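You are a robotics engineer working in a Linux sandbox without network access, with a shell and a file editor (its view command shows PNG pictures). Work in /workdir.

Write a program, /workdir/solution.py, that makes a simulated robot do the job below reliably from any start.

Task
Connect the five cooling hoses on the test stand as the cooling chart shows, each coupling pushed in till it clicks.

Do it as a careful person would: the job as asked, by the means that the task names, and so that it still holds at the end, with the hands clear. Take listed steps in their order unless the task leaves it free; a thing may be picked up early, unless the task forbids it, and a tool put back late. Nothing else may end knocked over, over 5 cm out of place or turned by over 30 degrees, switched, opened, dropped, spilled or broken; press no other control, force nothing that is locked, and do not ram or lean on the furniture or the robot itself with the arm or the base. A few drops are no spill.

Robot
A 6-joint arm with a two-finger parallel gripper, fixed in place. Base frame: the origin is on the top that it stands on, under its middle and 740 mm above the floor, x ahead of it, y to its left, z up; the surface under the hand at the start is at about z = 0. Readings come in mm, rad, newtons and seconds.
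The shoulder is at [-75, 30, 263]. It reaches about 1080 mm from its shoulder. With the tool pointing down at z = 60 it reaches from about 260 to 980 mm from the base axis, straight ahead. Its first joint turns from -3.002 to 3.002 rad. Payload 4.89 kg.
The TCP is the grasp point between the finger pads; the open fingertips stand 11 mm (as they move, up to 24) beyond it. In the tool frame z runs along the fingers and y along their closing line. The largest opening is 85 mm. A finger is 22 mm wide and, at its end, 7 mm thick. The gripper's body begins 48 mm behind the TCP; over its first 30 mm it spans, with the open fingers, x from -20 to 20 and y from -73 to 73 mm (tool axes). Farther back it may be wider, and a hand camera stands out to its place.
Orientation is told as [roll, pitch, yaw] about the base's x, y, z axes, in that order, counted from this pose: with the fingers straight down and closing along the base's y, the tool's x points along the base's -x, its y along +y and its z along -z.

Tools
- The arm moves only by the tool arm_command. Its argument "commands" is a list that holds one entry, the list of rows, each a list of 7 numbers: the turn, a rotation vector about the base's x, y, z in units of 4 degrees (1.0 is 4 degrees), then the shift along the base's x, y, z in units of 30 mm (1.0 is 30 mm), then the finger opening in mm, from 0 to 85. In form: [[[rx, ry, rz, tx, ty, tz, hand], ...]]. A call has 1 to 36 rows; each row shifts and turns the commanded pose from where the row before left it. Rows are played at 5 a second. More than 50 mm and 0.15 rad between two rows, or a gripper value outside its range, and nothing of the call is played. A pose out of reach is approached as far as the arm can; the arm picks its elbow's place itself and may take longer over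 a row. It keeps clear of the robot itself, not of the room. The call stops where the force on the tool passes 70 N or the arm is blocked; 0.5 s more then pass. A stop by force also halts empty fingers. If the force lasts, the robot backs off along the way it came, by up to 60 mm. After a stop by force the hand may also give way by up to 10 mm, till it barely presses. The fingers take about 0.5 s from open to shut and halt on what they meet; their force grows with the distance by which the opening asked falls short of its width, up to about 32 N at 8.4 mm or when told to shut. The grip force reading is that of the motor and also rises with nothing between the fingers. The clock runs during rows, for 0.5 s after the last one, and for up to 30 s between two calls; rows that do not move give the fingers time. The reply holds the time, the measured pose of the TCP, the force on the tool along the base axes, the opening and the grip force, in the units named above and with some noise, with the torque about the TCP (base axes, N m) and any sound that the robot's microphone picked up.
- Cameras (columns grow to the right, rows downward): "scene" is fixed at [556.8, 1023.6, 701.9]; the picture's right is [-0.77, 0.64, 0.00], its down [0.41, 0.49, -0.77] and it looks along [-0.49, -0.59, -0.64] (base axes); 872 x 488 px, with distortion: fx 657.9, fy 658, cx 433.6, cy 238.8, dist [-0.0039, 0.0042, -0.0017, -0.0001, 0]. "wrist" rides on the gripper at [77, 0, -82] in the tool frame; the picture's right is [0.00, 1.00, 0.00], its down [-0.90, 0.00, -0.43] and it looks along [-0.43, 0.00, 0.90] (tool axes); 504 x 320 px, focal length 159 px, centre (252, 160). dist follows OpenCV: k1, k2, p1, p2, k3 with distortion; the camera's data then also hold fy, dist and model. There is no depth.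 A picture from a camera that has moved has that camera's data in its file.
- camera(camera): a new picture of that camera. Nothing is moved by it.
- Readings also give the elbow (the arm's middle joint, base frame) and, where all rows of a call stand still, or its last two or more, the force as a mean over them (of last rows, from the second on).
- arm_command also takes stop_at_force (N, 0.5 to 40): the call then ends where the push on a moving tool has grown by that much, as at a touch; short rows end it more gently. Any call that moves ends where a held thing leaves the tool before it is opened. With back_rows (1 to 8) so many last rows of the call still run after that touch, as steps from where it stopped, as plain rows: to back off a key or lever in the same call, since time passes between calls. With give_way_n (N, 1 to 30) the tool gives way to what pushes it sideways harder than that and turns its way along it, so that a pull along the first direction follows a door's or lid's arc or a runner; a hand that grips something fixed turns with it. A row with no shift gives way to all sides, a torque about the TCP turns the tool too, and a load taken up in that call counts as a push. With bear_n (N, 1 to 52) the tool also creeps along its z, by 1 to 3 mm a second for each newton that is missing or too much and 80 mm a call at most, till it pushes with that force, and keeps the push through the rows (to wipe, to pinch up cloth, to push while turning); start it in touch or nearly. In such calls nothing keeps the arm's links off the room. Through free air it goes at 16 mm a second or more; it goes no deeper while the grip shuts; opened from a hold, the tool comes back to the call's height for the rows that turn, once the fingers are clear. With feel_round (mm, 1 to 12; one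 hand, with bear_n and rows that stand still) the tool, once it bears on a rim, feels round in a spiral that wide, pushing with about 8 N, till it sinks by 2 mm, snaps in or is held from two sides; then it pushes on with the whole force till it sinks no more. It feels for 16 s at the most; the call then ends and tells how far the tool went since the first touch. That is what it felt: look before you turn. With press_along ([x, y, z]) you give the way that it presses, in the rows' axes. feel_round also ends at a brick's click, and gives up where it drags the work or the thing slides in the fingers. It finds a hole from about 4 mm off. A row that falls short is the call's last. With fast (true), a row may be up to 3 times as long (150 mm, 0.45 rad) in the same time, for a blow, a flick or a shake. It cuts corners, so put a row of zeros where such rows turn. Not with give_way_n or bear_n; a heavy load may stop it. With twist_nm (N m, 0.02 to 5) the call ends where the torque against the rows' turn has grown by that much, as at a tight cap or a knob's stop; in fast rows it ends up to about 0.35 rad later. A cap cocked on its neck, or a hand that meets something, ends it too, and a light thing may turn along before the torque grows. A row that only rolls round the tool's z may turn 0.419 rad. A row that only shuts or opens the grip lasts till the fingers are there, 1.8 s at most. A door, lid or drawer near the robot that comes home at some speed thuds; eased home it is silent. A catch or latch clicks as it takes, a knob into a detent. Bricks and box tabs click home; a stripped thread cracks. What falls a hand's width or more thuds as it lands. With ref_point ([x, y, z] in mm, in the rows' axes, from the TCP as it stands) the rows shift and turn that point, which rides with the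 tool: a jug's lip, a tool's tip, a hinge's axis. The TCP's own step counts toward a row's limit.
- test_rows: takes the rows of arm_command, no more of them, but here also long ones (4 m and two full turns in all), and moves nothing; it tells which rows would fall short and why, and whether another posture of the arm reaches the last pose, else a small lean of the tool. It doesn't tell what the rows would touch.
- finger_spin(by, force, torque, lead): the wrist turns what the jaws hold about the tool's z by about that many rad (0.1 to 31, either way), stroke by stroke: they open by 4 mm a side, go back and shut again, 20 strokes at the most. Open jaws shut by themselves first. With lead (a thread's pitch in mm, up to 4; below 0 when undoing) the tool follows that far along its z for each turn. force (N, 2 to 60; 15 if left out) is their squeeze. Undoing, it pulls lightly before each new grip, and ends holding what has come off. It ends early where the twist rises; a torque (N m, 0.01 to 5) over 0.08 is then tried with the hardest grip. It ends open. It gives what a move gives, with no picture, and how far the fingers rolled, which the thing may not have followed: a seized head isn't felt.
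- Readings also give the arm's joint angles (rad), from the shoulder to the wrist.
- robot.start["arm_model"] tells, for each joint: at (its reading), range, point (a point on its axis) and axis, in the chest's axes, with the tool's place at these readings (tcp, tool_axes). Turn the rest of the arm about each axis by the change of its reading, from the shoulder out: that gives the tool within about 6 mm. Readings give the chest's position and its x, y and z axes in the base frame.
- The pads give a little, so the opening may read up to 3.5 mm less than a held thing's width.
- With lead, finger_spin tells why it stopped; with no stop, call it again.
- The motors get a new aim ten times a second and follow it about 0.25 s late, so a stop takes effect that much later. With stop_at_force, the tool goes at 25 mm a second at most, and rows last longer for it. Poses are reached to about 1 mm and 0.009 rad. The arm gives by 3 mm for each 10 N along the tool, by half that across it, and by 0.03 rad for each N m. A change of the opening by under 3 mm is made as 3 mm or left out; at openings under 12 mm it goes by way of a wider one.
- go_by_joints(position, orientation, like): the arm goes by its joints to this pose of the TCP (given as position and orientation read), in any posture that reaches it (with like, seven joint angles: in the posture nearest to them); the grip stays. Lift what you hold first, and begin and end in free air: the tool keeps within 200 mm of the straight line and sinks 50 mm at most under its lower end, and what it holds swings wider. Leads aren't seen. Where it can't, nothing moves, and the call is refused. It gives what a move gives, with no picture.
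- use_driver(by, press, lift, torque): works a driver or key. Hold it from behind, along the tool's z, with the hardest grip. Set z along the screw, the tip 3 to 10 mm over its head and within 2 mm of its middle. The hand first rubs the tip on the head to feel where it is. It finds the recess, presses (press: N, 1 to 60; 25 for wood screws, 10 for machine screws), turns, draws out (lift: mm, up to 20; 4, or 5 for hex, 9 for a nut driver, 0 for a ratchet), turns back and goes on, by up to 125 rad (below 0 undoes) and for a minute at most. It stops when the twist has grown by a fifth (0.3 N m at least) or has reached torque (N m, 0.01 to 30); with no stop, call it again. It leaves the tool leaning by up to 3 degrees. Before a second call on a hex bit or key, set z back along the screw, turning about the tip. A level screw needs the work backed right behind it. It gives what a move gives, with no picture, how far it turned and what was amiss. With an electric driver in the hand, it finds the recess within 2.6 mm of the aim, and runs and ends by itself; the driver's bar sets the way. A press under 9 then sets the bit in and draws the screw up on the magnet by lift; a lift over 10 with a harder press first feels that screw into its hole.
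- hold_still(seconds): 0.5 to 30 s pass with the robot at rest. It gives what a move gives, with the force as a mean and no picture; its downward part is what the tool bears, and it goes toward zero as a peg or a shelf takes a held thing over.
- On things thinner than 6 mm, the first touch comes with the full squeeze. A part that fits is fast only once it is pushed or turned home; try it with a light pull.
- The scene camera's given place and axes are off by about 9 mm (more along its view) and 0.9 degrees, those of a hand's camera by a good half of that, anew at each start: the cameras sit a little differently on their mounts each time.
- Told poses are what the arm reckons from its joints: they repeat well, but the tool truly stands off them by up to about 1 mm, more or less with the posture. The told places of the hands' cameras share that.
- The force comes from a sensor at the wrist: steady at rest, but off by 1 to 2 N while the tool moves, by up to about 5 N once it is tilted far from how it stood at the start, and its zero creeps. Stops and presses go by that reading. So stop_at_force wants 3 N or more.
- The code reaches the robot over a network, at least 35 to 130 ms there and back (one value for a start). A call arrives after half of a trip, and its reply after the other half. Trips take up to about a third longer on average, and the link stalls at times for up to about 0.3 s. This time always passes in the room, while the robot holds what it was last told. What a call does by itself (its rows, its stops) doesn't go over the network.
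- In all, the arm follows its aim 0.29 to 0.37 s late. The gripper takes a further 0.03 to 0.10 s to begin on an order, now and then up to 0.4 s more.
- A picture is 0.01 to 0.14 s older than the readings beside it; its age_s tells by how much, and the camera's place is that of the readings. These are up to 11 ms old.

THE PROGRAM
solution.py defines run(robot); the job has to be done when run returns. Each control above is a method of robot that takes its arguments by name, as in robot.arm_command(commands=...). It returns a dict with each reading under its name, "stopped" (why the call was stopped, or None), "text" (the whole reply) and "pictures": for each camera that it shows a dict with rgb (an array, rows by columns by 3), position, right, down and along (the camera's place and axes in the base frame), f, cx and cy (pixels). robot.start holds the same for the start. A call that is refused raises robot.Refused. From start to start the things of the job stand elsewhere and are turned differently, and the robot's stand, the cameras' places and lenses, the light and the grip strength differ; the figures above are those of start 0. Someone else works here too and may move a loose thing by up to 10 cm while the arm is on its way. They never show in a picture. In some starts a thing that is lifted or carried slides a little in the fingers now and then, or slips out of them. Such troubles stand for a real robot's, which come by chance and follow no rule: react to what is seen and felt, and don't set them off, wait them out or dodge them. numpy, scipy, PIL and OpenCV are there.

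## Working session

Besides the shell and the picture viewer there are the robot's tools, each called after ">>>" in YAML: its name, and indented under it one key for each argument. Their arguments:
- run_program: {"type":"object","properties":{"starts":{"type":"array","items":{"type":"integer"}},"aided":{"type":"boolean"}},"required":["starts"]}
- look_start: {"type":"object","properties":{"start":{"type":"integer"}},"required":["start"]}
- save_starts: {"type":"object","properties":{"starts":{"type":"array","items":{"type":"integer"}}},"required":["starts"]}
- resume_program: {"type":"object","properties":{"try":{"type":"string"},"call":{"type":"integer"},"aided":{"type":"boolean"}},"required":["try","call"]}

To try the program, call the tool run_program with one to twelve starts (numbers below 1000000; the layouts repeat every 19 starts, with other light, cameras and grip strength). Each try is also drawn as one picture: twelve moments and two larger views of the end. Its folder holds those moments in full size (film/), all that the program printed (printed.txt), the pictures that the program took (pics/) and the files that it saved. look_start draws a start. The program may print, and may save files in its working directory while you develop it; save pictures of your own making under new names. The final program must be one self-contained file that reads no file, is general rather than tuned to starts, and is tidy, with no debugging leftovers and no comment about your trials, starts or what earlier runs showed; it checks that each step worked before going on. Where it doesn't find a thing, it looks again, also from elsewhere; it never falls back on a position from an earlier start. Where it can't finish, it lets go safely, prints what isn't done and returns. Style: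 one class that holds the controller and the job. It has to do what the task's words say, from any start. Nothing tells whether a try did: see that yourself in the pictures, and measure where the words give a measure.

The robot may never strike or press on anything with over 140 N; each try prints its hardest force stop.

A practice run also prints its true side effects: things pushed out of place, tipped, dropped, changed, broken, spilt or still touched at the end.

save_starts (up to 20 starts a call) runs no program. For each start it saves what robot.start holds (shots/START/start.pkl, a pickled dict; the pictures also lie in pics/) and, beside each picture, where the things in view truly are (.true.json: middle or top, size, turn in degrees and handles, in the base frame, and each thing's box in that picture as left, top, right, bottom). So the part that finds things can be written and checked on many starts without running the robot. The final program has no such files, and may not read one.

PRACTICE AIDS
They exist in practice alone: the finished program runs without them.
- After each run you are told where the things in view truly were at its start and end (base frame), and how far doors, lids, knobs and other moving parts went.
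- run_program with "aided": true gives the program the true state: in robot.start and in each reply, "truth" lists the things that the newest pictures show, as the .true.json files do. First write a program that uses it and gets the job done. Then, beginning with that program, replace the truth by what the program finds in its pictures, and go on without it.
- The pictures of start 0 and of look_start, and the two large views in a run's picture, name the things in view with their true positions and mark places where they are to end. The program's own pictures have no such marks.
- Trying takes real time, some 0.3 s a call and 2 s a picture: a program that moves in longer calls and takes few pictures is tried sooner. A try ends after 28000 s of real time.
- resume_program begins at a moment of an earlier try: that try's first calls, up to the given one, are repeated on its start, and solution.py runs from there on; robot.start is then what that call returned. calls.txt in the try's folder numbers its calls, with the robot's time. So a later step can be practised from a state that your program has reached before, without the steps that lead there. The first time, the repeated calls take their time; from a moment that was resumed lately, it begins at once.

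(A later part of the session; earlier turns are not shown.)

```bash
cd /workdir; cat src/30_find.py
```

```text
    # ---------------------------------------------------------------- finding hoses and couplings

    def balance_white(self, views):
        """Takes the hand camera's colour cast from the white labels on the stand."""
        spots = self.world(lattice(np.add.outer(PORT_S, np.arange(-14, 15, 7)).ravel(), [-29.5, -19.5], [45]))
        rgb = np.vstack([self.sample(view, view.rgb * view.free[..., None], spots) for view in views])
        rgb = rgb[(rgb.max(1) < 250) & (rgb.min(1) > 20)]
        if len(rgb) > 20:
            rgb = rgb[rgb.min(1) >= np.percentile(rgb.min(1), 60)]
            self.balance = np.median(rgb[:, 1:2] / rgb, axis=0).astype(np.float32)

    def find_edge(self, views):
        """Finds the bench's front edge, where its warm tone gives way to the floor."""
        across = np.arange(-70.0, -330.0, -2.0)
        spots = self.world(lattice(across, np.arange(0, 420, 10), [0])[:, [1, 0, 2]]).reshape(len(across), -1, 3)
        floor, seen = np.zeros((2, len(across)))
        for view in views:
            rgb, free = self.sample(view, view.rgb * self.balance, spots), self.sample(view, view.free, spots) > 0.99
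            floor += (free & (rgb[..., 2] > 0.97 * rgb[..., 1])).sum(1)
            seen += free.sum(1)
        beyond = np.cumsum(((2 * floor - seen) / np.maximum(seen, 10))[::-1])[::-1]
        self.edge = across[np.argmax(beyond)] if beyond.max() > 3 else BENCH[2]

    @staticmethod
    def box_depth(origin, rays, box):
        """The depth at which each ray enters a box; infinite where it misses."""
        rays = np.where(np.abs(rays) < 1e-6, 1e-6, rays)
        low, high = [(np.float32(box[k::2] - origin)) / rays for k in (0, 1)]
        enter, leave = np.minimum(low, high), np.maximum(low, high)
        enter = np.maximum(np.maximum(enter[..., 0], enter[..., 1]), enter[..., 2])
        leave = np.minimum(np.minimum(leave[..., 0], leave[..., 1]), leave[..., 2])
        return np.where((enter < leave) & (enter > 0), enter, np.inf)

    def backdrop(self, view):
        """How far each pixel sees, whether it would show the bare bench, and whether it would show a block."""
        columns, rows = np.meshgrid(*[np.arange(size) for size in view.free.shape[::-1]])
        pixels = (np.dstack([columns, rows]) - view.centre) / view.focal
        view.rays = np.float32(np.dstack([pixels, np.ones_like(rows)]) @ view.rotation.T)
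        origin, rays = self.on_stand(view.position), view.rays @ np.float32(self.stand.rotation)
        parts = [self.box_depth(origin, rays, box) for box in STAND_BOXES]
        fixed = parts + [self.box_depth(view.position, view.rays, box) for box in MOUNT_BOXES]
        if self.chart is not None:
            frame = self.chart_axes(self.chart)
            eye = (view.position - (*self.chart[:2], 4)) @ frame
            fixed.append(self.box_depth(eye, view.rays @ np.float32(frame), CHART_BOX))
        depth = np.min(fixed, axis=0)
        bench = np.isfinite(self.box_depth(origin, rays, (*BENCH[:2], self.edge, BENCH[3], -1, 0))) & np.isinf(depth)
        blocks = np.isfinite(np.min([parts[k] for k in WARM_PARTS], axis=0))
        charted = np.isfinite(fixed[-1]) & (self.chart is not None)
        grow = np.ones((5, 5), np.uint8)
        return (np.float32(np.minimum(depth, 5000)), cv2.erode(np.float32(bench), grow),
                cv2.dilate(np.float32(blocks), grow), cv2.dilate(np.float32(charted), grow))

    def classify(self, view):
        """Works out how much each pixel looks like each hose and like brass, and where the backdrop does too."""
        if view.maps is not None:
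            return
        view.depth, bench, blocks, charted = self.backdrop(view)
        rgb = cv2.GaussianBlur(view.rgb * np.float32(self.balance), (0, 0), 0.6)
        total = rgb.sum(2) + 15
        redness, warmth = (rgb[..., 0] - rgb[..., 1]) / total, (rgb[..., 1] - rgb[..., 2]) / total
        bare = (bench * view.free > 0) & (warmth > 0.02) & (warmth < 0.11)
        level, tint = (np.median(total[bare]), np.median(warmth[bare])) if bare.sum() > 500 else (380, 0.06)
        light = total / level
        warm = ramp(warmth - 0.6 * np.maximum(redness - 0.1, 0), 0.10, 0.17) * ramp(redness, -0.10, -0.05)
        maps = {"blue": ramp(-warmth - 0.5 * redness, 0.10, 0.22),
                "yellow": warm * ramp(warmth - redness + 0.1 * np.clip(light - 0.9, 0, 0.5), 0.135, 0.185),
                "green": ramp(-redness, 0.05, 0.17) * ramp(warmth, 0.03, 0.08),
                "white": (ramp(tint - warmth + 0.02 * np.clip(light - 1, 0, 1), 0.022, 0.045) * ramp(light, 0.7, 1.0)
                          * ramp(warmth, -0.05, -0.03) * ramp(-np.abs(redness), -0.08, -0.05)),
                "red": ramp(redness - 2 * np.abs(warmth), 0.04, 0.20)}
        maps["white"] *= 1 - cv2.dilate(maps["blue"], np.ones((5, 5)))
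        brass = warm * ramp(redness - warmth - 0.04 * np.minimum(light - 1, 0), -0.225, -0.175)
        view.maps = np.float32(np.dstack([maps[colour] for colour in COLOURS] + [brass]))
        view.glare = np.float32(ramp(light, 1.35, 1.6))
        vague = {"white": 1 - bench, "yellow": np.maximum(blocks, charted), "red": np.maximum(blocks / 2, charted)}
        view.vague = np.dstack([vague.get(colour, charted) for colour in COLOURS] + [vague["yellow"]])

    def carve(self, views, points):
        """For each point and colour, how well all the pictures agree that there is something of that colour."""
        votes, weights, witnesses = np.zeros((3, len(points), BRASS + 1), np.float32)
        for view in views:
            self.classify(view)
            depth = (points - view.position) @ view.rotation[:, 2]
            free, limit = self.sample(view, np.dstack([view.free, view.depth]), points).T
            seen = np.flatnonzero((free > 0.99) & (depth < limit + 3) & (depth > 60))
            if len(seen):
                maps, vague = self.sample(view, view.maps, points[seen]), self.sample(view, view.vague, points[seen])
                covered = (maps * (1 - vague)).max(1, keepdims=True) * (1 - maps)
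                weight = (1 - 0.7 * vague * maps) * (1 - 0.7 * covered)
                votes[seen] += weight * np.log(0.95 * maps + 0.05)
                weights[seen] += weight
                witnesses[seen] += maps * (1 - vague)
        return np.exp(votes / np.maximum(weights, 1e-3)) * ramp(weights, 0.3, 0.6), witnesses

    def hull(self, views, box=BENCH):
        """Carves a grid over a box of the stand frame."""
        ranges = [np.arange(low, high, VOXEL) + VOXEL / 2 for low, high in zip(box[::2], box[1::2])]
        points = np.float32(self.world(lattice(*ranges)))
        shape = tuple(len(values) for values in ranges)
        agree, witnesses = np.zeros((2, len(points), BRASS + 1), np.float32)
        hinted = np.zeros(len(points), np.float32)
        for view in views:
            self.classify(view)
            hinted += self.sample(view, view.maps.max(2) * view.free, points)
        chosen = np.flatnonzero(hinted > 1.0)
        agree[chosen], witnesses[chosen] = self.carve(views, points[chosen])
        return Record(points=points.reshape(shape + (3,)), agree=agree.reshape(shape + (-1,)),
                      sure=(agree * ramp(witnesses, 0.9, 1.5)).reshape(shape + (-1,)))

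    def patch(self, view, colour, centre, axis):
        """The pixels round a coupling: their rays, what they show and how far they may be trusted."""
        self.classify(view)
        channel = COLOURS.index(colour)
        middle, depth = self.project(view, centre + 9 * axis)
        if depth < 60:
            return None
        size = np.linalg.norm(centre + 9 * axis - view.position) / depth * 46 * view.focal / depth
        window = tuple(slice(max(int(at - size), 0), max(int(at + size), 0)) for at in middle[::-1])
        rays, blur = unit(view.rays[window].reshape(-1, 3)), 1.2 * depth / view.focal
        near = np.max(self.cover(view.position, rays, centre, axis, blur, grow=5.0), axis=0) > 0.5
        near &= (view.free[window].ravel() > 0.99) & (view.depth[window].ravel() > depth - 8)
        if near.sum() < 30:
            return None
        maps, vague, glare = view.maps[window], view.vague[window], view.glare[window]
        own, pale = maps[..., channel], [COLOURS.index(name) for name in ("yellow", "white") if name != colour]
        metal = np.maximum(maps[..., BRASS] * (1 - own), (maps * (1 - vague))[..., pale].max(2) * glare)
        body = ndimage.grey_closing(np.minimum(own + metal, 1), 4)
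        foreign = np.delete(maps * (1 - vague), [channel, BRASS], axis=2).max(2)
        doubt = np.maximum(own * vague[..., channel], metal * vague[..., BRASS])
        shine = glare * (own if colour in ("white", "yellow") else 0)
        layers = {"own": own, "metal": body - own if colour != "yellow" else metal, "body": body, "shine": shine,
                  "doubt": doubt, "trust": 1 - 0.8 * foreign * (1 - maps[..., BRASS])}
        return Record(origin=view.position, rays=rays[near], blur=blur,
                      **{name: layer.ravel()[near] for name, layer in layers.items()})

    @staticmethod
    def cover(origin, rays, centre, axis, blur, grow=0.0):
        """How much of each ray's pixel the hose's stub, the sleeve, the nut and the stem each fill."""
        offset = origin - centre
        cosine = rays @ axis
        sine = np.sqrt(np.maximum(1 - cosine ** 2, 1e-3))
        miss = np.abs(rays @ np.cross(axis, offset)) / sine
        along = offset @ axis + cosine * (cosine * (offset @ axis) - rays @ offset) / sine ** 2
        shares = []
        for start, end, radius in (STUB, SLEEVE, NUT, STEM):
            slack = np.sqrt(np.maximum((radius + grow) ** 2 - miss ** 2, 0)) * np.abs(cosine)
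            start -= 10 * (start == STUB[0] and not grow)
            inside = np.minimum(along - start, end + 2.5 * grow * (end == STEM[1]) + grow - along) * sine + slack
            shares.append(ramp(radius + grow - miss, -blur, blur) * ramp(inside, -blur, blur))
        return shares

    def compare(self, patch, centre, axis):
        """What a coupling would show against what the patch shows: (drawn, seen, weight) for plastic, brass, both."""
        stub, sleeve, nut, stem = self.cover(patch.origin, patch.rays, centre, axis, patch.blur)
        plastic, metal = np.minimum(stub + sleeve, 1), np.minimum(nut + stem, 1)
        body = np.maximum(np.maximum(stub, stem), np.minimum(sleeve + nut, 1))
        plastic = plastic if (patch.origin - centre) @ axis < NUT[0] else body - metal
        plastic = np.clip(plastic, 0, body)
        metal = body - plastic
        weight = patch.trust * (1 - 0.85 * patch.doubt * (1 - body)) * (1 - 0.5 * patch.shine * metal)
        return np.array([[plastic, metal, body], [patch.own, patch.metal, patch.body], [weight, weight / 2, weight]])

    @staticmethod
    def descend(misses, count, steps=7):
        """Least squares from zero for values in mm, by damped Gauss-Newton steps of limited length."""
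        values = np.zeros(count)
        now = misses(values)
        for _ in range(steps):
            slopes = np.array([(misses(values + step) - now) / 0.3 for step in np.eye(count) * 0.3])
            step = -np.linalg.solve(slopes @ slopes.T + 0.02 * np.eye(count), slopes @ now)
            tries = [values + step * min(share, 3 / max(np.abs(step).max(), 1e-6)) for share in (0.4, 1.0, 2.0)]
            results = [misses(trial) for trial in tries]
            best = int(np.argmin([result @ result for result in results]))
            if results[best] @ results[best] > 0.999 * (now @ now):
                break
            values, now = tries[best], results[best]
        return values

    def overlap(self, patches, centre, axis):
        """From 0 to 1: how well a coupling's plastic, its brass and its outline all match the patches."""
        drawn, seen, weight = np.concatenate([self.compare(patch, centre, axis) for patch in patches], axis=2)
        shared = (weight * np.minimum(drawn, seen)).sum(1)
        scores = shared / np.maximum((weight * np.maximum(drawn, seen)).sum(1), 20)
        scores[1] = shared[1] / max((weight[1] * drawn[1]).sum(), 20)
        return float(np.prod(scores) ** (2 / 3))

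    @staticmethod
    def clearances(centre, axis):
        """How high the sleeve's end, the nut's end and the tip of a coupling are over the bench."""
        level = np.hypot(axis[0], axis[1])
        return centre[2] + axis[2] * np.array([SLEEVE[0], NUT[1], STEM[1] - 3.5]) - (7.5 * level, 7.5 * level, 3.5)

    def fit_coupling(self, views, colour, centre, axis, rounds=2):
        """Fits a coupling's place and direction to the pictures that show it best."""
        def placed(values):
            return centre + values[:3] - 6 * frame @ values[3:] / 20, unit(axis + frame @ values[3:] / 20)

        def misses(values):
            drawn, seen, weight = np.concatenate([self.compare(patch, *placed(values)) for patch in patches], axis=2)
            sunk = np.minimum(self.clearances(*placed(values)), 0)
            return np.concatenate([((drawn - seen) * weight).ravel(), 3 * sunk])

        score = 0.0
        for _ in range(rounds):
            patches = [self.patch(view, colour, centre, axis) for view in views]
            patches = sorted(filter(None, patches), key=lambda patch: patch.blur)[:4]
            if len(patches) < 2:
                return Record(colour=colour, centre=centre, axis=axis, score=0.0)
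            frame = axes(axis, np.cross(axis, (0.3, 0.2, 1)))[:, :2]
            centre, axis = placed(self.descend(misses, 5))
            score = self.overlap(patches, centre, axis)
            if score < 0.2:
                break
        return Record(colour=colour, centre=centre, axis=axis, score=score)

    def guesses(self, hull, colour):
        """Likely (centre, axis) of couplings in a hull: a thick piece of the colour with brass ahead of it."""
        channel = COLOURS.index(colour)
        own, brass = [ndimage.gaussian_filter((hull.agree[..., k] + hull.sure[..., k]) / 2, 0.9, mode="constant")
                      for k in (channel, BRASS)]
        rank = own * ndimage.maximum_filter(brass, 9) * (ndimage.maximum_filter(
            np.maximum(hull.sure[..., channel], hull.sure[..., BRASS]), 9) > 0.6)
        cells = np.argwhere(rank > 0.04)
        cells = cells[np.argsort(-rank[tuple(cells.T)])[:3000]]
        count = np.arange(300) + 0.5
        ways = heading(count * 2.39996, np.arcsin(count / 150 - 1))

        def along(volume, distance):
            spots = cells[:, None] + ways * distance / VOXEL
            return ndimage.map_coordinates(volume, spots.reshape(-1, 3).T, order=1).reshape(spots.shape[:2])

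        if not len(cells):
            return []
        fits = (own[tuple(cells.T)][:, None] * along(brass, 16) * (along(brass, 27) + 0.1) * (along(own, -16) + 0.05)
                * (1.05 - along(own, 17)))
        centres, found = np.float64(hull.points[tuple(cells.T)]), []
        while fits.max() > 0.002 and len(found) < 7:
            cell, way = np.unravel_index(np.argmax(fits), fits.shape)
            found.append((centres[cell], self.stand.rotation @ ways[way]))
            fits[np.ix_(np.linalg.norm(centres - centres[cell], axis=1) < 20, ways @ ways[way] > -0.2)] = 0
        return found

    def buried(self, end):
        """Whether a supposed coupling would lie inside the stand or the chart."""
        spots = end.centre + np.outer([-4, 6, 16], end.axis)
        solids = [(self.on_stand(spots), box) for box in STAND_BOXES]
        if self.chart is not None:
            solids.append(((spots - (*self.chart[:2], 4)) @ self.chart_axes(self.chart), CHART_BOX))
        return any(np.linalg.norm(points - np.clip(points, box[::2], box[1::2]), axis=1).min() < 3
                   for points, box in solids)

    def couplings(self, views, hull, colours):
        """The loose couplings of these hoses that the pictures show, the surest first."""
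        taken = [self.port(number) + UP * height for number in self.plugged for height in (7, SEATED)]
        found = [self.fit_coupling(views, colour, centre, axis) for colour in colours
                 for centre, axis in self.guesses(hull, colour)
                 if all(np.linalg.norm(centre - spot) > 14 for spot in taken)]
        kept = []
        for end in sorted(found, key=lambda end: -end.score):
            spots = [end.centre, end.centre + 16 * end.axis]
            rivals = [other for other in kept if other.colour == end.colour]
            if (end.score > 0.33 and not self.buried(end) and len(rivals) < max(len(self.open_ports(end.colour)), 1)
                    and all(np.linalg.norm(end.centre - other.centre) > 45 for other in rivals)
                    and not (taken and spatial.distance.cdist(spots, taken).min() < 12)):
                kept.append(end)
                taken += spots
        return kept

    @staticmethod
    def hose_line(hull, colour):
        """Points along the middle of a hose, as far as the hull shows it."""
        sure = hull.sure[..., COLOURS.index(colour)]
        labels, _ = ndimage.label(ndimage.binary_dilation(sure > 0.45), np.ones((3, 3, 3)))
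        sizes = np.bincount(labels[sure > 0.45], minlength=labels.max() + 1)
        chosen = (sure > 0.45) & (sizes[labels] >= 14)
        points, weights = np.float64(hull.points[chosen]), sure[chosen] ** 3
        if not len(points):
            return points
        tree = spatial.cKDTree(points)
        for _ in range(2):
            points = np.array([np.average(tree.data[near], axis=0, weights=weights[near])
                               for near in tree.query_ball_point(points, 9.5)])
        return points[np.unique(np.round(points / 2.5), axis=0, return_index=True)[1]]

    def traced(self, colour, points):
        """Of the points that look like a hose, the run that joins its couplings, or that hangs on its one coupling."""
        anchors = ([end.centre - 12 * end.axis for end in self.ends if end.colour == colour]
                   + [self.port(number) + UP * (SEATED + 12) for number in self.plugged if self.plugged[number] == colour])
        if not anchors or not len(points):
            return points
        points = np.vstack(anchors[:2] + [points])
        hops = spatial.distance.cdist(points, points)
        if len(anchors) == 1:
            labels = sparse.csgraph.connected_components(hops < 16)[1]
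            return points[labels == labels[0]]
        before = sparse.csgraph.dijkstra(hops ** 2 + 9, indices=0, return_predecessors=True)[1]
        run, at = [], 1
        while at:
            hop = hops[at, before[at]]
            run.append(np.linspace(points[at], points[before[at]], int(hop / 3) + 2)[:-1 if hop < 60 else 1])
            at = before[at]
        return np.vstack(run)

    def map_hoses(self, views, colours, box=BENCH):
        """Notes where the hoses run inside a box, and where the loose couplings of some of them are."""
        def inside(points):
            local = self.on_stand(points)
            return ((local > box[::2]) & (local < box[1::2])).all(-1)

        hull = self.hull(views, box)
        found = self.couplings(views, hull, colours)
        self.ends = found + [end for end in self.ends if end.colour not in colours and self.open_ports(end.colour)]
        for colour, points in self.lines.items():
            self.lines[colour] = self.traced(colour, np.vstack([points[~inside(points)], self.hose_line(hull, colour)]))
        return found

    def burden(self, colour):
        """How many other loose hoses lie on top of this one."""
        def between_couplings(name):
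            points = self.lines[name]
            for end in self.ends:
                points = points[np.linalg.norm(points - end.centre, axis=1) > 20]
            return points

        own, count = between_couplings(colour), 0
        for other in COLOURS:
            points = between_couplings(other)
            if other != colour and len(self.open_ports(other)) == 2 and len(own) and len(points):
                distance = spatial.distance.cdist(own[:, :2], points[:, :2])
                if distance.min() < 9:
                    near = distance < distance.min() + 14
                    count += points[near.any(0), 2].mean() > own[near.any(1), 2].mean() + 2
        return count
```

```bash
cd /workdir; cat src/40_hand.py
```

```text
    # ---------------------------------------------------------------- taking a coupling

    @staticmethod
    def holding(grip, centre, axis, side):
        """The tool pose at which the held coupling has this centre and axis, with the hand on the given side of it."""
        rotation = axes(axis, side) @ axes(grip.axis, np.cross(grip.axis, (0, 1, 0))).T
        return centre - rotation @ grip.centre, rotation

    def grasp_poses(self, end):
        """Ways to have a sleeve between the pads, just behind the nut, with the fingertips clear of the bench."""
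        shut = self.hand_boxes(15.0)
        frame = axes(end.axis, UP + 0.3 * self.front() * abs(end.axis[2]))
        for roll in np.radians([0] + [sign * k for k in (4, 8, 13, 20, *range(30, 181, 15)) for sign in (1, -1)]):
            side = frame @ heading(roll)
            for slant in np.radians([86, 80, 74, 66, 58]):
                axis = np.array([-np.sin(slant), 0, np.cos(slant)])
                for depth in (8.0, 6.0, 4.5, 3.2, 2.2, 1.2, 0.3):
                    grip = Record(colour=end.colour, axis=axis, centre=np.array([-11, 0, 23.7 - depth]) - 7.5 * axis)
                    pose = self.holding(grip, end.centre, end.axis, side)
                    heights = self.heights(pose, shut)
                    if heights[0] > 0.9 and heights[1:].min() > 2 and heights[4:].min() > 12:
                        yield Record(grip=grip, pose=pose, side=side, slant=slant, depth=depth)
                        break

    def plan_grasp(self, end, near=None, loose=None):
        """The roomiest good grasp of a coupling, or None. With `near`, only grasps much like that one count."""
        solids = within(self.solids(), end.centre, 420)
        loose = within(self.loose_things(end) if loose is None else loose, end.centre, 300)
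        upright = turn(unit(np.cross(end.axis, -UP)) * np.arccos(np.clip(-end.axis[2], -1, 1)))
        options = []
        for grasp in self.grasp_poses(end):
            if near is not None and np.linalg.norm(turn_between(near.pose[1], grasp.pose[1])) > 0.3:
                continue
            twist = np.arccos(np.clip(upright @ grasp.side @ self.front(), -1, 1))
            flaws = (1.2 * max(3.2 - grasp.depth, 0) + 6 * abs(grasp.slant - 1.35) + 1.5 * twist * (end.axis[2] < -0.5)
                     + 3 * abs(grasp.pose[1][2, 1]))
            options.append((flaws, grasp))
        best = None
        for flaws, grasp in sorted(options, key=lambda option: option[0]):
            if (best is not None and flaws > best.cost) or self.solve(grasp.pose) is None:
                continue
            for opening, offset in ((32, 0), (26, 0), (26, 2.5), (26, -2.5), (22, 0), (32, 5.5), (32, -5.5)):
                pose = shifted(grasp.pose, offset * grasp.pose[1][:, 1])
                boxes, way = self.hand_boxes(opening), [backed_off(pose, back) for back in (0, 12, 30, 60)]
                swept = boxes.copy()
                swept[0, 2] = 0
                room = min(self.gap(step, boxes, solids) for step in way)
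                if room < 1.0 or self.heights(pose, boxes).min() < 0.6:
                    continue
                play = min(self.gap(step, swept, loose) for step in way)
                cost = (flaws + max(5 - room, 0) + 1.2 * max(3 - play, 0)
                        + 0.5 * max(7 - (opening - 17) / 2 + abs(offset), 0) + 0.15 * abs(offset))
                if (best is None or cost < best.cost) and self.passable(way[::3], 0.5, 0.0, solids, opening):
                    best = Record(**{**vars(grasp), "pose": pose}, opening=opening, cost=cost, end=end)
        return best

    @staticmethod
    def settled(centre, axis, toward):
        """Corrects a fit: a low coupling lies flat on the bench; of any other the tip seems too far from the viewer."""
        middle = centre + 13 * axis
        if middle[2] < 9 and abs(axis[2]) < 0.15:
            middle[2], axis = 7.2, unit(axis * (1, 1, 0))
        else:
            axis = unit(axis + 0.05 * toward)
        return middle - 13 * axis, axis

    def look_closely(self, grasp):
        """Measures the coupling afresh, from aside and from just before the grasp, and returns the grasp to make."""
        end = grasp.end
        self.opening = float(grasp.opening)
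        ready = next((pose for pose in (backed_off(grasp.pose, back) for back in (55, 75, 100, 130, 170))
                      if self.passable([pose], obstacles=self.obstacles(end))), None)
        if ready is None:
            raise Setback(f"no room for the hand before the {end.colour} coupling")
        self.opening = 45.0
        views = []
        for swing in ((0.55, 0, 0), (-0.55, 0, 0), (0, 0.5, 0), (0, -0.5, 0), (0.35, 0, 0), (-0.35, 0, 0)):
            spin = turn(ready[1] @ swing)
            aside = backed_off((end.centre + spin @ (ready[0] - end.centre), spin @ ready[1]), 10)
            if len(views) < 2 and self.travel(aside):
                views.append(self.snap())
        self.opening = float(grasp.opening)
        if not self.travel(ready, end):
            raise Setback(f"no clear way to the {end.colour} coupling")
        views.append(self.snap())
        seen = self.fit_coupling(views, end.colour, end.centre, end.axis, rounds=3)
        last = self.patch(views[-1], end.colour, seen.centre, seen.axis)
        self.dbg('close', seen, last and self.overlap([last], seen.centre, seen.axis))  #DBG
        if seen.score < 0.3 or last is None or self.overlap([last], seen.centre, seen.axis) < 0.2:
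            raise Setback(f"the {end.colour} coupling is not where it was seen")
        end.centre, end.axis = self.settled(seen.centre, seen.axis, -ready[1][:, 2])
        better = self.plan_grasp(end, grasp)
        if better is None:
            raise Setback(f"no room to take the {end.colour} coupling")
        return better

    def take(self, grasp):
        """Closes the fingers on a coupling."""
        colour = grasp.grip.colour
        self.opening = float(grasp.opening)
        self.move([backed_off(grasp.pose, 45), backed_off(grasp.pose, 24)])
        short = self.feel(grasp.pose, 3.0, 6)
        if short > 2.0:
            self.play([backed_off(grasp.pose, 55)])
            raise Setback(f"the fingers met something {short:.0f} mm before the {colour} coupling")
        self.set_opening(0)
        self.held, self.way_back = grasp.grip, []
        self.dbg('taken', grasp.cost, grasp.opening, np.degrees(grasp.slant), grasp.depth, self.width, short)  #DBG
        self.lines[colour] = np.zeros((0, 3))
        self.ends = [end for end in self.ends if end.colour != colour]
        if not 13.0 < self.width < (15.4 if self.setbacks[colour] < 4 else 18.3):
            raise Setback(f"the fingers did not close on the {colour} coupling alone")

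    def let_go(self):
        """Opens the fingers a little and draws them straight back."""
        self.held = None
        self.set_opening(max(self.width + 11, 26))
        clear = backed_off(self.aim, 30)
        self.play(self.line(self.aim, clear, step=10.0) + self.line(clear, backed_off(clear, 45), step=25.0))

    def put_down(self):
        """Brings what is held back to the bench and lets go of it there."""
        if self.way_back and self.width > 2.5:
            self.play(self.way_back)
        self.let_go()

    # ---------------------------------------------------------------- pushing a coupling into the open

    def shoves(self, end):
        """Ways to move a coupling over the bench: its shift, and where fingertips may bear as (point, their height)."""
        across = unit(np.cross(UP, end.axis))
        heights = [max(end.centre[2] + offset, 2.5) for offset in (-4.5, -1, 1.5, 2.7, 3.8)]
        tube = self.lines[end.colour]
        reach = np.linalg.norm(tube - end.centre, axis=1)
        tube = [tube[np.argmin(np.abs(reach - far))] for far in (35, 55, 80) if (np.abs(reach - far) < 4).any()]
        for way in (across, -across):
            flank = [(end.centre + along * end.axis - NUT[2] * way, height) for height in heights for along in (3, 12)]
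            spots = flank[:4] + [(point - HOSE_RADIUS * way, max(point[2] - 3, 1.5)) for point in tube] + flank[4:]
            for distance in (22, 32, 48, 68):
                yield distance * way, spots
        for distance in (30, 55, 90, 140):
            yield distance * np.cross(across, UP), [(end.centre + SLEEVE[0] * end.axis, height) for height in heights[3:]]

    def fingertip_poses(self, point, height, way):
        """Poses with the shut fingertips at this height, just short of a point that they are to push along `way`."""
        corners, sideways = lattice([-11, 11], [-7, 7], [23.7]), np.cross(UP, way)
        leans = sorted(lattice([0.15, 0, 0.35, -0.25, 0.6], [0, 0.25, -0.25, 0.5, -0.5]), key=lambda k: abs(k - (0.1, 0)).sum())
        for (back, aside), x in ((lean, x) for lean in leans for x in (way, -way, sideways, -sideways)):
            rotation = axes(-UP - np.tan(back) * way + np.tan(aside) * sideways, x)
            tips = corners @ rotation.T
            leading = tips[np.argsort(tips @ way)[2:]]
            if leading[:, 2].min() - tips[:, 2].min() < 3.5:
                edge = leading.mean(0)
                for standoff in (2.5, 5.0):
                    yield (point - edge - standoff * way) * (1, 1, 0) + (height - tips[:, 2].min()) * UP, rotation

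    def plan_push(self, end):
        """How the shut fingertips can push a hemmed-in coupling to where it is easy to take, or None."""
        solids, others = within(self.solids(), end.centre, 500), self.loose_things(end, whole=True)
        things = np.vstack([within(self.obstacles(end), end.centre, 250), coupling_balls(end.centre, end.axis)])
        boxes, options = self.hand_boxes(0.0), []
        for shift, spots in self.shoves(end):
            moved = Record(colour=end.colour, centre=end.centre + shift, axis=end.axis)
            track = np.linspace(end.centre + shift / 3, moved.centre, 8) + 8 * end.axis
            if spatial.distance.cdist(track, solids[:, :3]).min() > 7 and self.on_stand(moved.centre)[1] > self.edge + 30:
                grasp = self.plan_grasp(moved, loose=others)
                if grasp is not None:
                    lengthwise = abs(unit(shift) @ end.axis)
                    options.append((grasp.cost + np.linalg.norm(shift) / 40 + lengthwise, shift, spots))
        for cost, shift, spots in sorted(options, key=lambda option: option[0]):
            for before in (pose for spot in spots for pose in self.fingertip_poses(*spot, unit(shift))):
                if self.gap(before, boxes, things) < 0.6 or self.gap(backed_off(before, 10), boxes, things) < 0.6:
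                    continue
                after = shifted(before, shift + 3 * unit(shift))
                steps = self.polyline([backed_off(before, 70), before, after, backed_off(after, 70)], step=15.0)
                if self.passable(steps, 0.6, 1.0, solids, opening=0.0):
                    return Record(cost=cost, before=before, after=after)
        return None

    def push_aside(self, end, push):
        before, after, self.opening = push.before, push.after, 0.0
        if not any(self.travel(backed_off(before, back), end) for back in (70, 110, 160)):
            raise Setback(f"no clear way to push the {end.colour} coupling")
        self.move([backed_off(before, 22)])
        short = self.feel(before, 2.5, 5)
        if short < 3:
            self.feel(backed_off(after, short + 0.5 * (short > 0)), 4.0, 14)
        self.dbg('pushed', end.colour, short, self.position - after[0], pic=True)  #DBG
        self.play([backed_off(shifted(self.aim, -2 * unit(after[0] - before[0])), 15), backed_off(self.aim, 70)])

    # ---------------------------------------------------------------- bringing it to its port

    def carry(self, poses):
        """Moves with a coupling in the fingers, and fails if it is lost on the way."""
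        stopped = self.play(poses)
        self.way_back = self.came[::-1] + self.way_back
        if self.width < 12.5:
            raise Setback(f"the {self.held.colour} coupling slipped out of the fingers")
        if stopped:
            raise Setback(f"carrying ended early ({stopped})")

    def eased(self, grip, poses, step=24.0):
        """The way through these poses with a gentle start and stop, so that a hanging hose hardly swings."""
        fine = [poses[0]] + self.polyline(poses, step=step / 12, angle=0.1 / 12, about=grip.centre)
        count = int(np.ceil(len(fine) / 12 * 1.3)) + 2
        pace = np.cumsum(np.minimum(np.sin(np.pi * (np.arange(count) + 0.5) / count) * 2.2, 1))
        return [fine[int(round(share))] for share in pace / pace[-1] * (len(fine) - 1)]

    def over_port(self, grip, number, side, height, before=0.0):
        """The pose with the held coupling upright and its tip this high over a port, or that far in front of it."""
        centre = self.port(number) + UP * (STEM[1] + height) + before * self.front()
        return self.holding(grip, centre, -UP, side)

    def side_for(self, grip, number, way):
        """From which side the hand can plug into a port, or None; it leans away from where the hose runs (way: +-1)."""
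        solids, boxes = self.solids(), self.hand_boxes(27)
        for yaw in sorted(np.arange(-48, 49, 8), key=lambda yaw: abs(yaw + 7 * way)):
            side = turn(UP * np.radians(yaw)) @ self.front()
            poses = [self.over_port(grip, number, side, *place) for place in ((45, 75), (8, 0), (-17, 0))]
            poses.append(backed_off(poses[-1], 75))
            if (min(self.gap(pose, boxes, solids) for pose in poses) > 2 and self.passable(poses, 2.0, 15.0, solids)
                    and self.reachable(poses, later=True)):
                return side
        return None

    def landings(self, colour, number, way, others):
        """Clear spots in front of the stand, toward a hose's other port, on which to stand its free end; best first."""
        spots = lattice(PORT_S[number] + way * np.arange(70, 200, 8), np.arange(-175, -95, 6), [0])
        span = np.hypot(spots[:, 0] - PORT_S[number], spots[:, 1])
        things = np.vstack([others, self.mount])
        room = spatial.distance.cdist(self.world(spots)[:, :2], things[:, :2]) - things[:, 3]
        mount = room[:, -len(self.mount):].min(1)
        merit = (np.minimum(room.min(1), 22) - np.abs(span - 0.25 * HOSE_LENGTH[colour] - 100) / 2.5
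                 - np.abs(spots[:, 1] + 125) / 5 - np.maximum(self.edge + 60 - spots[:, 1], 0)
                 - np.maximum(110 - mount, 0) / 2)
        for _ in range(3):
            best = spots[np.argmax(merit)]
            merit[np.linalg.norm(spots - best, axis=1) < 30] = -np.inf
            yield self.world(best)

    def crossings(self, start, goal, others):
        """Ways from start to goal for the tip of a hanging hose, as (height, waypoints), the best first."""
        things = np.vstack([balls(self.world(box_skin((-36, 454, -40, 50, 0, 62), 20)), 0), self.arches(), others])
        (s0, t0, _), (s1, t1, _) = self.on_stand(start), self.on_stand(goal)
        options = []
        for points in [[(s0, t0), (s1, t1)]] + [[(s0, t0), (s, t0), (s, t1), (s1, t1)] for s in range(60, 480, 40)]:
            points = self.world(np.column_stack([points, np.zeros(len(points))]))
            track = np.vstack([np.linspace(a, b, 20) for a, b in zip(points, points[1:])])
            near = spatial.distance.cdist(things[:, :2], track[:, :2]).min(1) < 40 + things[:, 3]
            height = (things[near, 2] + things[near, 3]).max(initial=0) + 25
            options.append((height + 0.15 * np.linalg.norm(np.diff(points, axis=0), axis=1).sum(), height, points))
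        return [option[1:] for option in sorted(options, key=lambda option: option[0])]

    def hanging(self, grip, spot, along, side, height):
        """The pose at which the held hose hangs over toward `along`, with its free tip this high over a spot."""
        lean = turn(np.cross(UP, along) * HANG_LEAN)
        centre = spot - HANG_OUT * along + UP * (HOSE_LENGTH[grip.colour] - HANG_SHORT + height)
        return self.holding(grip, centre, -lean @ UP, lean @ side)

    def plan_first_end(self, grasp):
        """How to lift a hose clear, stand its free end on the bench in front and bring the held end before its port."""
        end, grip = grasp.end, grasp.grip
        way = 1 if end.axis @ self.stand.rotation[:, 0] < 0 else -1
        number, along = self.circuit[end.colour][way < 0], way * self.stand.rotation[:, 0]
        side = self.side_for(grip, number, way)
        if side is None:
            return None
        far = next((other.centre for other in self.ends if other.colour == end.colour and other is not end),
                   end.centre - HOSE_LENGTH[end.colour] * end.axis)
        lifted = shifted(grasp.pose, 40 * unit(UP + grasp.side))
        lift, before = self.eased(grip, [grasp.pose, lifted], 14.0), self.over_port(grip, number, side, 45, 75)
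        solids, others = self.solids(), self.loose_things(end, whole=True)
        obstacles = np.vstack([solids, others, self.arches()])
        for spot in self.landings(end.colour, number, way, others):
            crossings = self.crossings((end.centre + far) / 2, spot, others)[:5]
            for aside in (turn(UP * spin) @ side for spin in (0, 0.45, -0.45, 0.8, -0.8)):
                landed = self.hanging(grip, spot, along, aside, -15)
                if not self.passable(self.polyline([raised_to(landed, landed[0][2] + 40), landed, before]), 4.0, 15.0, solids):
                    continue
                for (height, track), upright in ((option, upright) for option in crossings for upright in (0, 150, 250)):
                    hung = [self.hanging(grip, point, along, aside, height) for point in track]
                    if not self.passable(hung[:1], 4.0, 15.0, obstacles):
                        continue
                    over = self.eased(grip, [lifted, raised_to(lifted, upright)] + hung)
                    down = self.eased(grip, [hung[-1], landed, before], 16.0)
                    high = [pose for pose in over if pose[0][2] > lifted[0][2] + 60]
                    if (self.passable(over + down, 4.0, 15.0, solids) and self.passable(high, 0.0, 15.0, obstacles)
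                            and self.reachable(lift + over + down, later=True)):
                        flat = self.holding(grip, spot - 0.92 * HOSE_LENGTH[end.colour] * along + 28 * UP, -along, UP)
                        back = self.eased(grip, [before, raised_to(flat, 90), flat], 16.0)
                        return Record(number=number, side=side, legs=(lift, over + hung[-1:] * 5, down), spot=spot,
                                      back=back if self.passable(back, 4.0, 10.0, solids) else None)
        return None

    def plan_second_end(self, grasp):
        """How to carry a hose's free end along the front of the stand to its port."""
        end, grip = grasp.end, grasp.grip
        number = self.open_ports(end.colour)[0]
        side = self.side_for(grip, number, 1 if number == self.circuit[end.colour][0] else -1)
        if side is None:
            return None
        lifted = shifted(grasp.pose, UP * max(30, (70 if self.on_stand(end.centre)[1] < -45 else 130) - end.centre[2]))
        lift, before = self.eased(grip, [grasp.pose, lifted], 14.0), self.over_port(grip, number, side, 25, 75)
        for obstacles in (np.vstack([self.solids(), self.arches(end)]), self.solids()):
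            for height in (0, 130, 170, 210):
                over = self.eased(grip, [lifted, raised_to(lifted, height), raised_to(before, height), before], 20.0)
                if self.passable(over, 3.0, 10.0, obstacles) and self.reachable(lift + over, later=True):
                    return Record(number=number, side=side, legs=(lift, over), spot=end.centre * (1, 1, 0), back=None)
        return None

    def plan_carry(self, grasp):
        """The port for a coupling that is taken this way, and the way there; None if there is none."""
        opening, self.opening = self.opening, 0.0
        plan = (self.plan_first_end if len(self.open_ports(grasp.end.colour)) == 2 else self.plan_second_end)(grasp)
        self.opening = opening
        return plan

    def bring(self, plan):
        self.free_end[self.held.colour] = plan.spot
        for leg in plan.legs:
            self.carry(leg)
        self.way_back = plan.back or self.way_back

    # ---------------------------------------------------------------- plugging it in

    def tip(self, pose):
        return pose[0] + pose[1] @ (self.held.centre + STEM[1] * self.held.axis)

    def depth_in(self, number):
        """How far the held coupling's tip is below the mouth of a port, if it has not moved in the fingers."""
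        return self.port(number)[2] - self.tip((self.position, self.rotation))[2]

    @staticmethod
    def rocked(pose, pivot, side, angle):
        """A pose turned about a pivot so that what is above the pivot comes toward the hand's side."""
        spin = turn(np.cross(UP, side) * angle)
        return pivot + spin @ (pose[0] - pivot), spin @ pose[1]

    def poke(self, number, side, above):
        """Lowers the tip from a pose over a port and, if it meets the bore, pushes it in; tells whether it met it.

        Each step gives way to what pushes sideways. Where the coupling binds, it is rocked while the push is kept up.
        """
        self.carry([above] * 3)
        idle, self.heard = self.force, ""
        self.feel(shifted(above, UP * (self.depth_in(number) - 8)), 1.5, 7)
        touch, rocks, tilt = self.depth_in(number), list(ROCKS), 0
        log = []  #DBG
        for step in range(24):
            push = self.force - idle
            if "snap" in self.heard or (push[2] > 25 and not rocks) or self.width < 12.5:
                break
            if step == 2 and self.depth_in(number) < min(touch + 1.0, 7.5):
                self.dbg('rim', touch, log)  #DBG
                return False
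            goal = shifted(self.aim, 0.1 * push * (1, 1, 0) - UP * np.interp(push[2], (20, 25, 34), (2, 0.8, 0)))
            if push[2] > 23 and rocks:
                angle = rocks.pop(0) - tilt
                turned = self.rocked(goal, self.tip(goal) + 4 * UP, side, np.radians(angle))
                if self.passable([turned], 0.0, 5.0, self.solids()):
                    goal, tilt = turned, tilt + angle
            self.play([goal])
            log.append('%.1f/%.0f' % (self.depth_in(number), self.force[2] - idle[2]) + ('r%d' % tilt if tilt else ''))  #DBG
        self.dbg('in', touch, ' '.join(log), self.force - idle, self.heard, self.width)  #DBG
        self.play([shifted(self.aim, (self.force - idle) * (0.1, 0.1, 0.18))])
        return True

    def plug(self, number, side):
        """Feels for a port's bore, pushes the held coupling in till it clicks, and lets go."""
        grip, height, jams = self.held, 14.0, 0
        hover = self.over_port(grip, number, side, height)
        self.carry(self.eased(grip, [self.aim, self.over_port(grip, number, side, 20, 30), hover], 14.0))
        self.dbg('hover', self.snap() and self.tip(self.aim) + 22 * UP, self.width)  #DBG
        for away, sideways in POKES:
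            above = shifted(self.over_port(grip, number, side, height), sideways * np.cross(UP, side) - away * side)
            if not self.poke(number, side, self.rocked(above, self.tip(above), side, 0.012 * away)):
                height = 4 - self.depth_in(number)
            elif "snap" in self.heard:
                self.plugged[number] = grip.colour
                self.let_go()
                return
            else:
                jams += 1
            rise = self.port(number)[2] + height - self.tip(self.aim)[2]
            self.play(self.line(self.aim, shifted(self.aim, UP * rise), step=6.0))
            if jams == 2:
                break
        self.carry([hover])
        raise Setback(f"the {grip.colour} coupling did not click into {PORT_NAMES[number]}")
```

```bash
cd /workdir; cat src/90_job.py; cat dev/wrap.py; cat dev/u.py; cat dev/j1.py dev/j3.py
```

```text
    # ---------------------------------------------------------------- the job

    def open_ports(self, colour):
        return [number for number in self.circuit[colour] if number not in self.plugged]

    def glances(self):
        """Pictures in which to look for the stand: those of the start, then new ones with the hand raised and turned."""
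        yield self.snap("scene")
        yield self.snap()
        start = self.aim
        for spin in (0.0, 1.3, -1.3, 2.4, -2.4):
            poses = self.line(self.aim, (raised_to(start, 370)[0], turn(UP * spin) @ start[1]))
            if self.reachable(poses):
                self.move(poses + poses[-1:])
                yield self.snap("scene")
                yield self.snap()

    def get_bearings(self):
        """Finds the stand and the chart, calibrates the hand camera on the ports and reads the chart."""
        self.opening = WIDE
        scene = next((view for view in self.glances() if self.spot_stand(view)), None)
        if scene is None:
            raise Setback("did not find the stand")
        if self.spot_chart(scene) and self.shoulder_room(self.chart) < 25:
            self.make_room()
        for view in self.look_round([(209, 20, 0, 45, 400, 80)]):
            self.spot_stand(view)
            self.spot_chart(view)
        views = self.look_round([(s, 0, azimuth, elevation, 180, PORT_Z) for s, azimuth, elevation in (
            (330, -45, 60), (330, 0, 80), (90, 0, 80), (90, 45, 60), (150, 80, 80), (330, 80, 80))])
        if not self.calibrate(views):
            raise Setback("did not make out the ports")
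        self.balance_white(views)
        if not any(self.spot_chart(view) and self.read_chart(view) for view in self.chart_views()):
            raise Setback("could not read the chart")
        self.dbg('bearings', self.stand.origin, self.stand.top, self.chart, self.circuit)  #DBG

    def survey(self, colours):
        """Pictures the bench and finds the loose couplings of these hoses; after setbacks, from more places."""
        retry = int(max(self.setbacks[colour] for colour in colours))
        behind = retry or any(not len(self.lines[colour]) or (self.on_stand(self.lines[colour])[:, 1] > -30).any()
                              for colour in colours)
        places = [(330, -130, 0, 75, 250), (90, -130, 0, 75, 250), (130, -110, -15, 45, 280), (300, -110, 15, 45, 280)]
        if behind:
            self.find_chart()
            places += [(330, 100, 0, 80, 270), (90, 100, 0, 80, 270)]
        if retry > 1:
            veer = (25, -25, 50, -50)[retry % 4]
            places += [(s, t, veer, 65, 240) for s, t in ((0, -110), (210, -110), (460, -110), (460, 100), (210, 100))]
        views = self.look_round(places)
        self.find_edge(views)
        self.ends = []
        return self.map_hoses(views, colours)

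    def choose(self, ends):
        """The best next move: (end, grasp, None) to take a coupling, or (end, None, push) to push one into the open."""
        def handicap(end):
            failures = sum(np.linalg.norm(end.centre - spot) < 15 for spot in self.tried)
            return (20 * self.burden(end.colour) - 12 * (self.on_stand(end.centre)[1] > 0) + 4 * (end.colour == "white")
                    + 20 * max(0.5 - end.score, 0) + 5 * failures)

        best = (np.inf, None)
        for extra, end in sorted(((handicap(end), end) for end in ends), key=lambda option: option[0]):
            grasp = self.plan_grasp(end) if extra < best[0] else None
            if grasp is not None and extra + grasp.cost < best[0] and self.plan_carry(grasp) is not None:
                best = (extra + grasp.cost, (end, grasp, None))
            push = self.plan_push(end) if extra + 7 < best[0] else None
            if push is not None and extra + 5 + push.cost < best[0]:
                best = (extra + 5 + push.cost, (end, None, push))
        self.dbg('ends', ' '.join('%s%.2f@%d,%d,%d' % (e.colour[0], e.score, *self.on_stand(e.centre)) for e in ends), best[0], best[1] and (best[1][0].colour, self.on_stand(best[1][0].centre).round(), 'push' if best[1][2] else 'grasp'))  #DBG
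        if best[1] is None:
            raise Setback("found no coupling that can be taken")
        return best[1]

    def plug_one(self, ends):
        """Takes the handiest of these couplings and plugs it in, or first pushes one into the open."""
        end, grasp, push = self.choose(ends)
        self.working_on = [end.colour]
        self.tried.append(end.centre)
        if push is not None:
            self.setbacks[end.colour] += 0.4
            self.push_aside(end, push)
            return
        grasp = self.look_closely(grasp)
        plan = self.plan_carry(grasp)
        if plan is None:
            raise Setback(f"no clear way to carry the {end.colour} hose")
        self.take(grasp)
        self.bring(plan)
        self.plug(plan.number, plan.side)

    def find_free_end(self, colour):
        """Looks for the free end of a hose whose other end is home, first where it was left."""
        s, t, _ = self.on_stand(self.free_end[colour])
        views = self.look_round([(s, t, *direction, 230, 30) for direction in ((-30, 40), (0, 65), (30, 40))])
        ends = self.map_hoses(views, [colour], (s - 200, s + 200, BENCH[2], max(t + 100, -20), 0, 200))
        ends = ends or self.survey([colour])
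        if ends:
            self.free_end[colour] = ends[0].centre * (1, 1, 0)
        return ends

    def looks_plugged(self, views, number):
        """Whether the pictures show a sleeve of the right colour seated on a port."""
        colour, centre = self.plugged[number], self.port(number) + UP * SEATED
        shown = []
        for view in views:
            self.classify(view)
            spots = centre + np.outer([-6, -2, 2], UP) + 7 * unit((view.position - centre) * (1, 1, 0))
            if self.sample(view, view.free, spots).min() > 0.99:
                shown.append(self.sample(view, view.maps, spots)[:, COLOURS.index(colour)].mean())
        self.dbg('  seated', number, colour, np.array(shown)) if max(shown, default=0) < 0.7 else 0  #DBG
        return max(shown, default=0) > 0.3

    def inspect(self):
        """Looks at all ports, and reopens the job where a port looks empty and its coupling is found lying loose."""
        views = self.look_round([(s, 0, 0, elevation, 260, 60) for s, elevation in ((80, 35), (210, 45), (340, 35))])
        for number in [number for number in self.plugged if not self.looks_plugged(views, number)]:
            for end in self.survey([self.plugged[number]]):
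                self.free_end[self.plugged.pop(number)] = end.centre * (1, 1, 0)
                return False
        return True

    def step(self):
        """Does the next part of the job; tells whether there is more to do."""
        if not self.circuit:
            self.working_on = list(COLOURS)
            self.get_bearings()
            self.setbacks = dict.fromkeys(COLOURS, 0)
        waiting = [colour for colour in COLOURS if self.open_ports(colour) and self.setbacks[colour] < PATIENCE]
        begun = [colour for colour in waiting if len(self.open_ports(colour)) == 1]
        self.working_on = begun[:1] or waiting or list(COLOURS)
        if begun:
            self.plug_one(self.find_free_end(begun[0]))
        elif waiting:
            self.plug_one(self.survey(waiting))
        elif self.inspect():
            self.put_chart_back()
            return False
        return True

    def work(self):
        while min(self.setbacks.values()) < PATIENCE:
            try:
                if not self.step():
                    break
            except Setback as setback:
                print("Setback:", setback)
                self.dbg('SETBACK', setback, pic=True)  #DBG
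                for colour in self.working_on:
                    self.setbacks[colour] += 1
                if self.held is not None:
                    self.put_down()
        missing = [name for number, name in enumerate(PORT_NAMES) if number not in self.plugged]
        print("Not connected: " + ", ".join(missing) if missing else "All five hoses are connected.")


def run(robot):
    HoseJob(robot).work()


_run = run
class _Spy:
    def __init__(s, robot):
        s._r = robot; s.start = robot.start; s.Refused = robot.Refused; s.log = [dict(robot.start, _call='start')]; s.truth = robot.start.get('truth'); s.n = 0; s.lines = []
        s.last = robot.start
    def __getattr__(s, name):
        def call(**k):
            s.n += 1
            o = getattr(s._r, name)(**k)
            if 'position' in o: s.last = o
            s.log.append(dict(o, _call=name, _args=k, _n=s.n, _last={q: s.last[q] for q in ('position', 'orientation', 'width', 'time', 'joint angles', 'force', 'text')}))
            for l in o['text'].splitlines():
                if 'leant' in l or 'out of reach, app' in l or 'thud' in l or (l.startswith('stopped') and 'as much as was asked' not in l): s.lines.append(f'[{s.n}] !! ' + l[:160])
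            if o.get('truth') is not None: s.truth = o['truth']
            return o
        return call
def _dbg(self, tag, *a, pic=False):
    r = self.robot
    if not hasattr(r, 'n'):
        print(tag, *a); return
    if pic: r.camera(camera='scene'); r.log[-1]['_tag'] = tag
    tr = ''
    T = lambda col: [t for t in (r.truth or []) if t['name'] == col + ' coupling']
    def nearest(col, p):
        c = T(col)
        return min(c, key=lambda t: np.linalg.norm(t['centre'] - p)) if c else None
    if tag == 'close':
        e = a[0]; t = nearest(e.colour, e.centre + 13.5 * e.axis)
        a = (e.colour, e.score, a[1], 'tilt %.0f' % np.degrees(np.arccos(abs(e.axis[2]))))
        if t: tr = 'err', ((t['centre'] - e.centre - 13.5 * e.axis) @ self.stand.rotation).round(1), t['tilt']
    if tag == 'hover':
        t = nearest(self.held.colour, a[0])
        if t: tr = 'err', ((t['centre'] - a[0]) @ self.stand.rotation).round(1), t['tilt']
        a = a[1:]
    if tag == 'hang':
        tr = [self.on_stand(t['centre']).round() for t in T(self.held.colour)]
    f = lambda x: round(float(x), 2) if isinstance(x, (float, np.floating)) else x
    line = ' '.join(map(str, (f"[{r.n}|{r.last['time']:.0f}]", tag, *map(f, a), tr))).replace('array', '').replace('np.float64', '')
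    r.lines.append(line)
HoseJob.dbg = _dbg
def run(robot):
    import pickle
    np.set_printoptions(precision=2, suppress=True, linewidth=200)
    spy = _Spy(robot)
    try:
        _run(spy)
    finally:
        open('dbg.txt', 'w').write('\n'.join(spy.lines) + '\n')
        pickle.dump(spy.log, open('log.pkl', 'wb'))
import pickle,cv2,numpy as np,json,glob,os
from scipy.spatial.transform import Rotation as Rot
def rundir(run,start=None):
    return sorted(glob.glob(f'/workdir/runs/{int(run):03d}_start{"*" if start is None else start}'))[0]
def load(run,start=None):
    return pickle.load(open(rundir(run,start)+'/log.pkl','rb'))
def pics(L,c='wrist'): return [dict(o['pictures'][c],_last=o.get('_last',o),_n=o.get('_n',0),truth=o.get('truth')) for o in L if c in o.get('pictures',{})]
def camR(p): return np.column_stack([p['right'],p['down'],p['along']])
def ray(p,u,v):
    d=camR(p)@np.array([(u-p['cx'])/p['f'],(v-p['cy'])/p['f'],1]); return d/np.linalg.norm(d)
def proj(p,X):
    q=(np.asarray(X,float)-p['position'])@camR(p); return np.stack([q[...,0]/q[...,2]*p['f']+p['cx'],q[...,1]/q[...,2]*p['f']+p['cy']],-1)
def sheet(ims,cols,path,scale=1,labels=None):
    ims=[cv2.resize(np.ascontiguousarray(i[...,::-1]),None,fx=scale,fy=scale,interpolation=cv2.INTER_CUBIC if scale>1 else cv2.INTER_AREA) for i in ims]
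    h=max(i.shape[0] for i in ims);w=max(i.shape[1] for i in ims)
    rows=(len(ims)+cols-1)//cols
    out=np.zeros((h*rows,w*cols,3),np.uint8)
    for k,i in enumerate(ims):
        cv2.putText(i,str(labels[k] if labels else k),(4,18),0,0.6,(255,0,255),2)
        out[k//cols*h:k//cols*h+i.shape[0],k%cols*w:k%cols*w+i.shape[1]]=i
    cv2.imwrite(path,out)
from u import *
from core import *
import sys,re
np.set_printoptions(precision=2, suppress=True, linewidth=200)
run,st=int(sys.argv[1]),int(sys.argv[2])
L=load(run,st); D=open(rundir(run,st)+'/dbg.txt').read().splitlines()
N={o.get('_n',0):o for o in L}
hov=None
for l in D:
    m=re.match(r'\[(\d+)\|\d+\] (\w+)',l)
    if not m: continue
    n,tag=int(m[1]),m[2]
    if tag=='hover': hov=(n,l)
    if tag=='in' and (len(sys.argv)<4 or str(n) in sys.argv[3:]):
        print(hov[1][:80]); print(l[:150])
        k=n
        while 'stop_at_force' not in N[k].get('_args',{}): k-=1
        idle=N[k-1]; R=Rotation.from_euler('xyz',idle['orientation']).as_matrix()@TOOL_DOWN
        y=R[:,1]*(1,1,0); y/=np.linalg.norm(y); f=R[:,2]*(1,1,0); f/=np.linalg.norm(f); B=np.array([f,np.cross(UP,f),UP])
        print('   idle',B@idle['force'],B@idle['torque'],'toolz',R[2,2].round(2))
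        for q in range(k,n+1):
            o=N[q]; F=B@(np.array(o['force'])-idle['force']); T=B@(np.array(o['torque'])-idle['torque'])*1000
            print('   ',B@(np.array(o['position'])-idle['position']),'F',F,'T',T.round(), 'arm %.1f'%(-T[1]/max(F[2],1)))
from u import *
import sys
np.set_printoptions(precision=2, suppress=True, linewidth=200)
run,st=int(sys.argv[1]),int(sys.argv[2]); L=load(run,st)
from core import *
j=HoseJob(Record(start=L[0])); sc=j.make_view(L[0]['pictures']['scene'],False); j.spot_stand(sc)
for o in L:
    if int(sys.argv[3])<=o.get('_n',0)<=int(sys.argv[4]):
        a=o['_args']
        if 'position' in o and o['_call']!='camera':
            j.note(o)
            print(o['_n'],o['_call'],len(a.get('commands',[[]])[0]),{k:v for k,v in a.items() if k!='commands'},'tip',j.on_stand(j.position+23.7*j.rotation[:,2]).round(1),'z',j.rotation[:,2]@j.stand.rotation,'x',j.rotation[:,0]@j.stand.rotation,'F',(j.force@j.stand.rotation).round(1),'w',j.width,o['stopped'] and o['stopped'][:70])
        else: print(o['_n'],o['_call'],a.get('camera',''),o['text'][:60] if o['_call']=='test_rows' else '')
```

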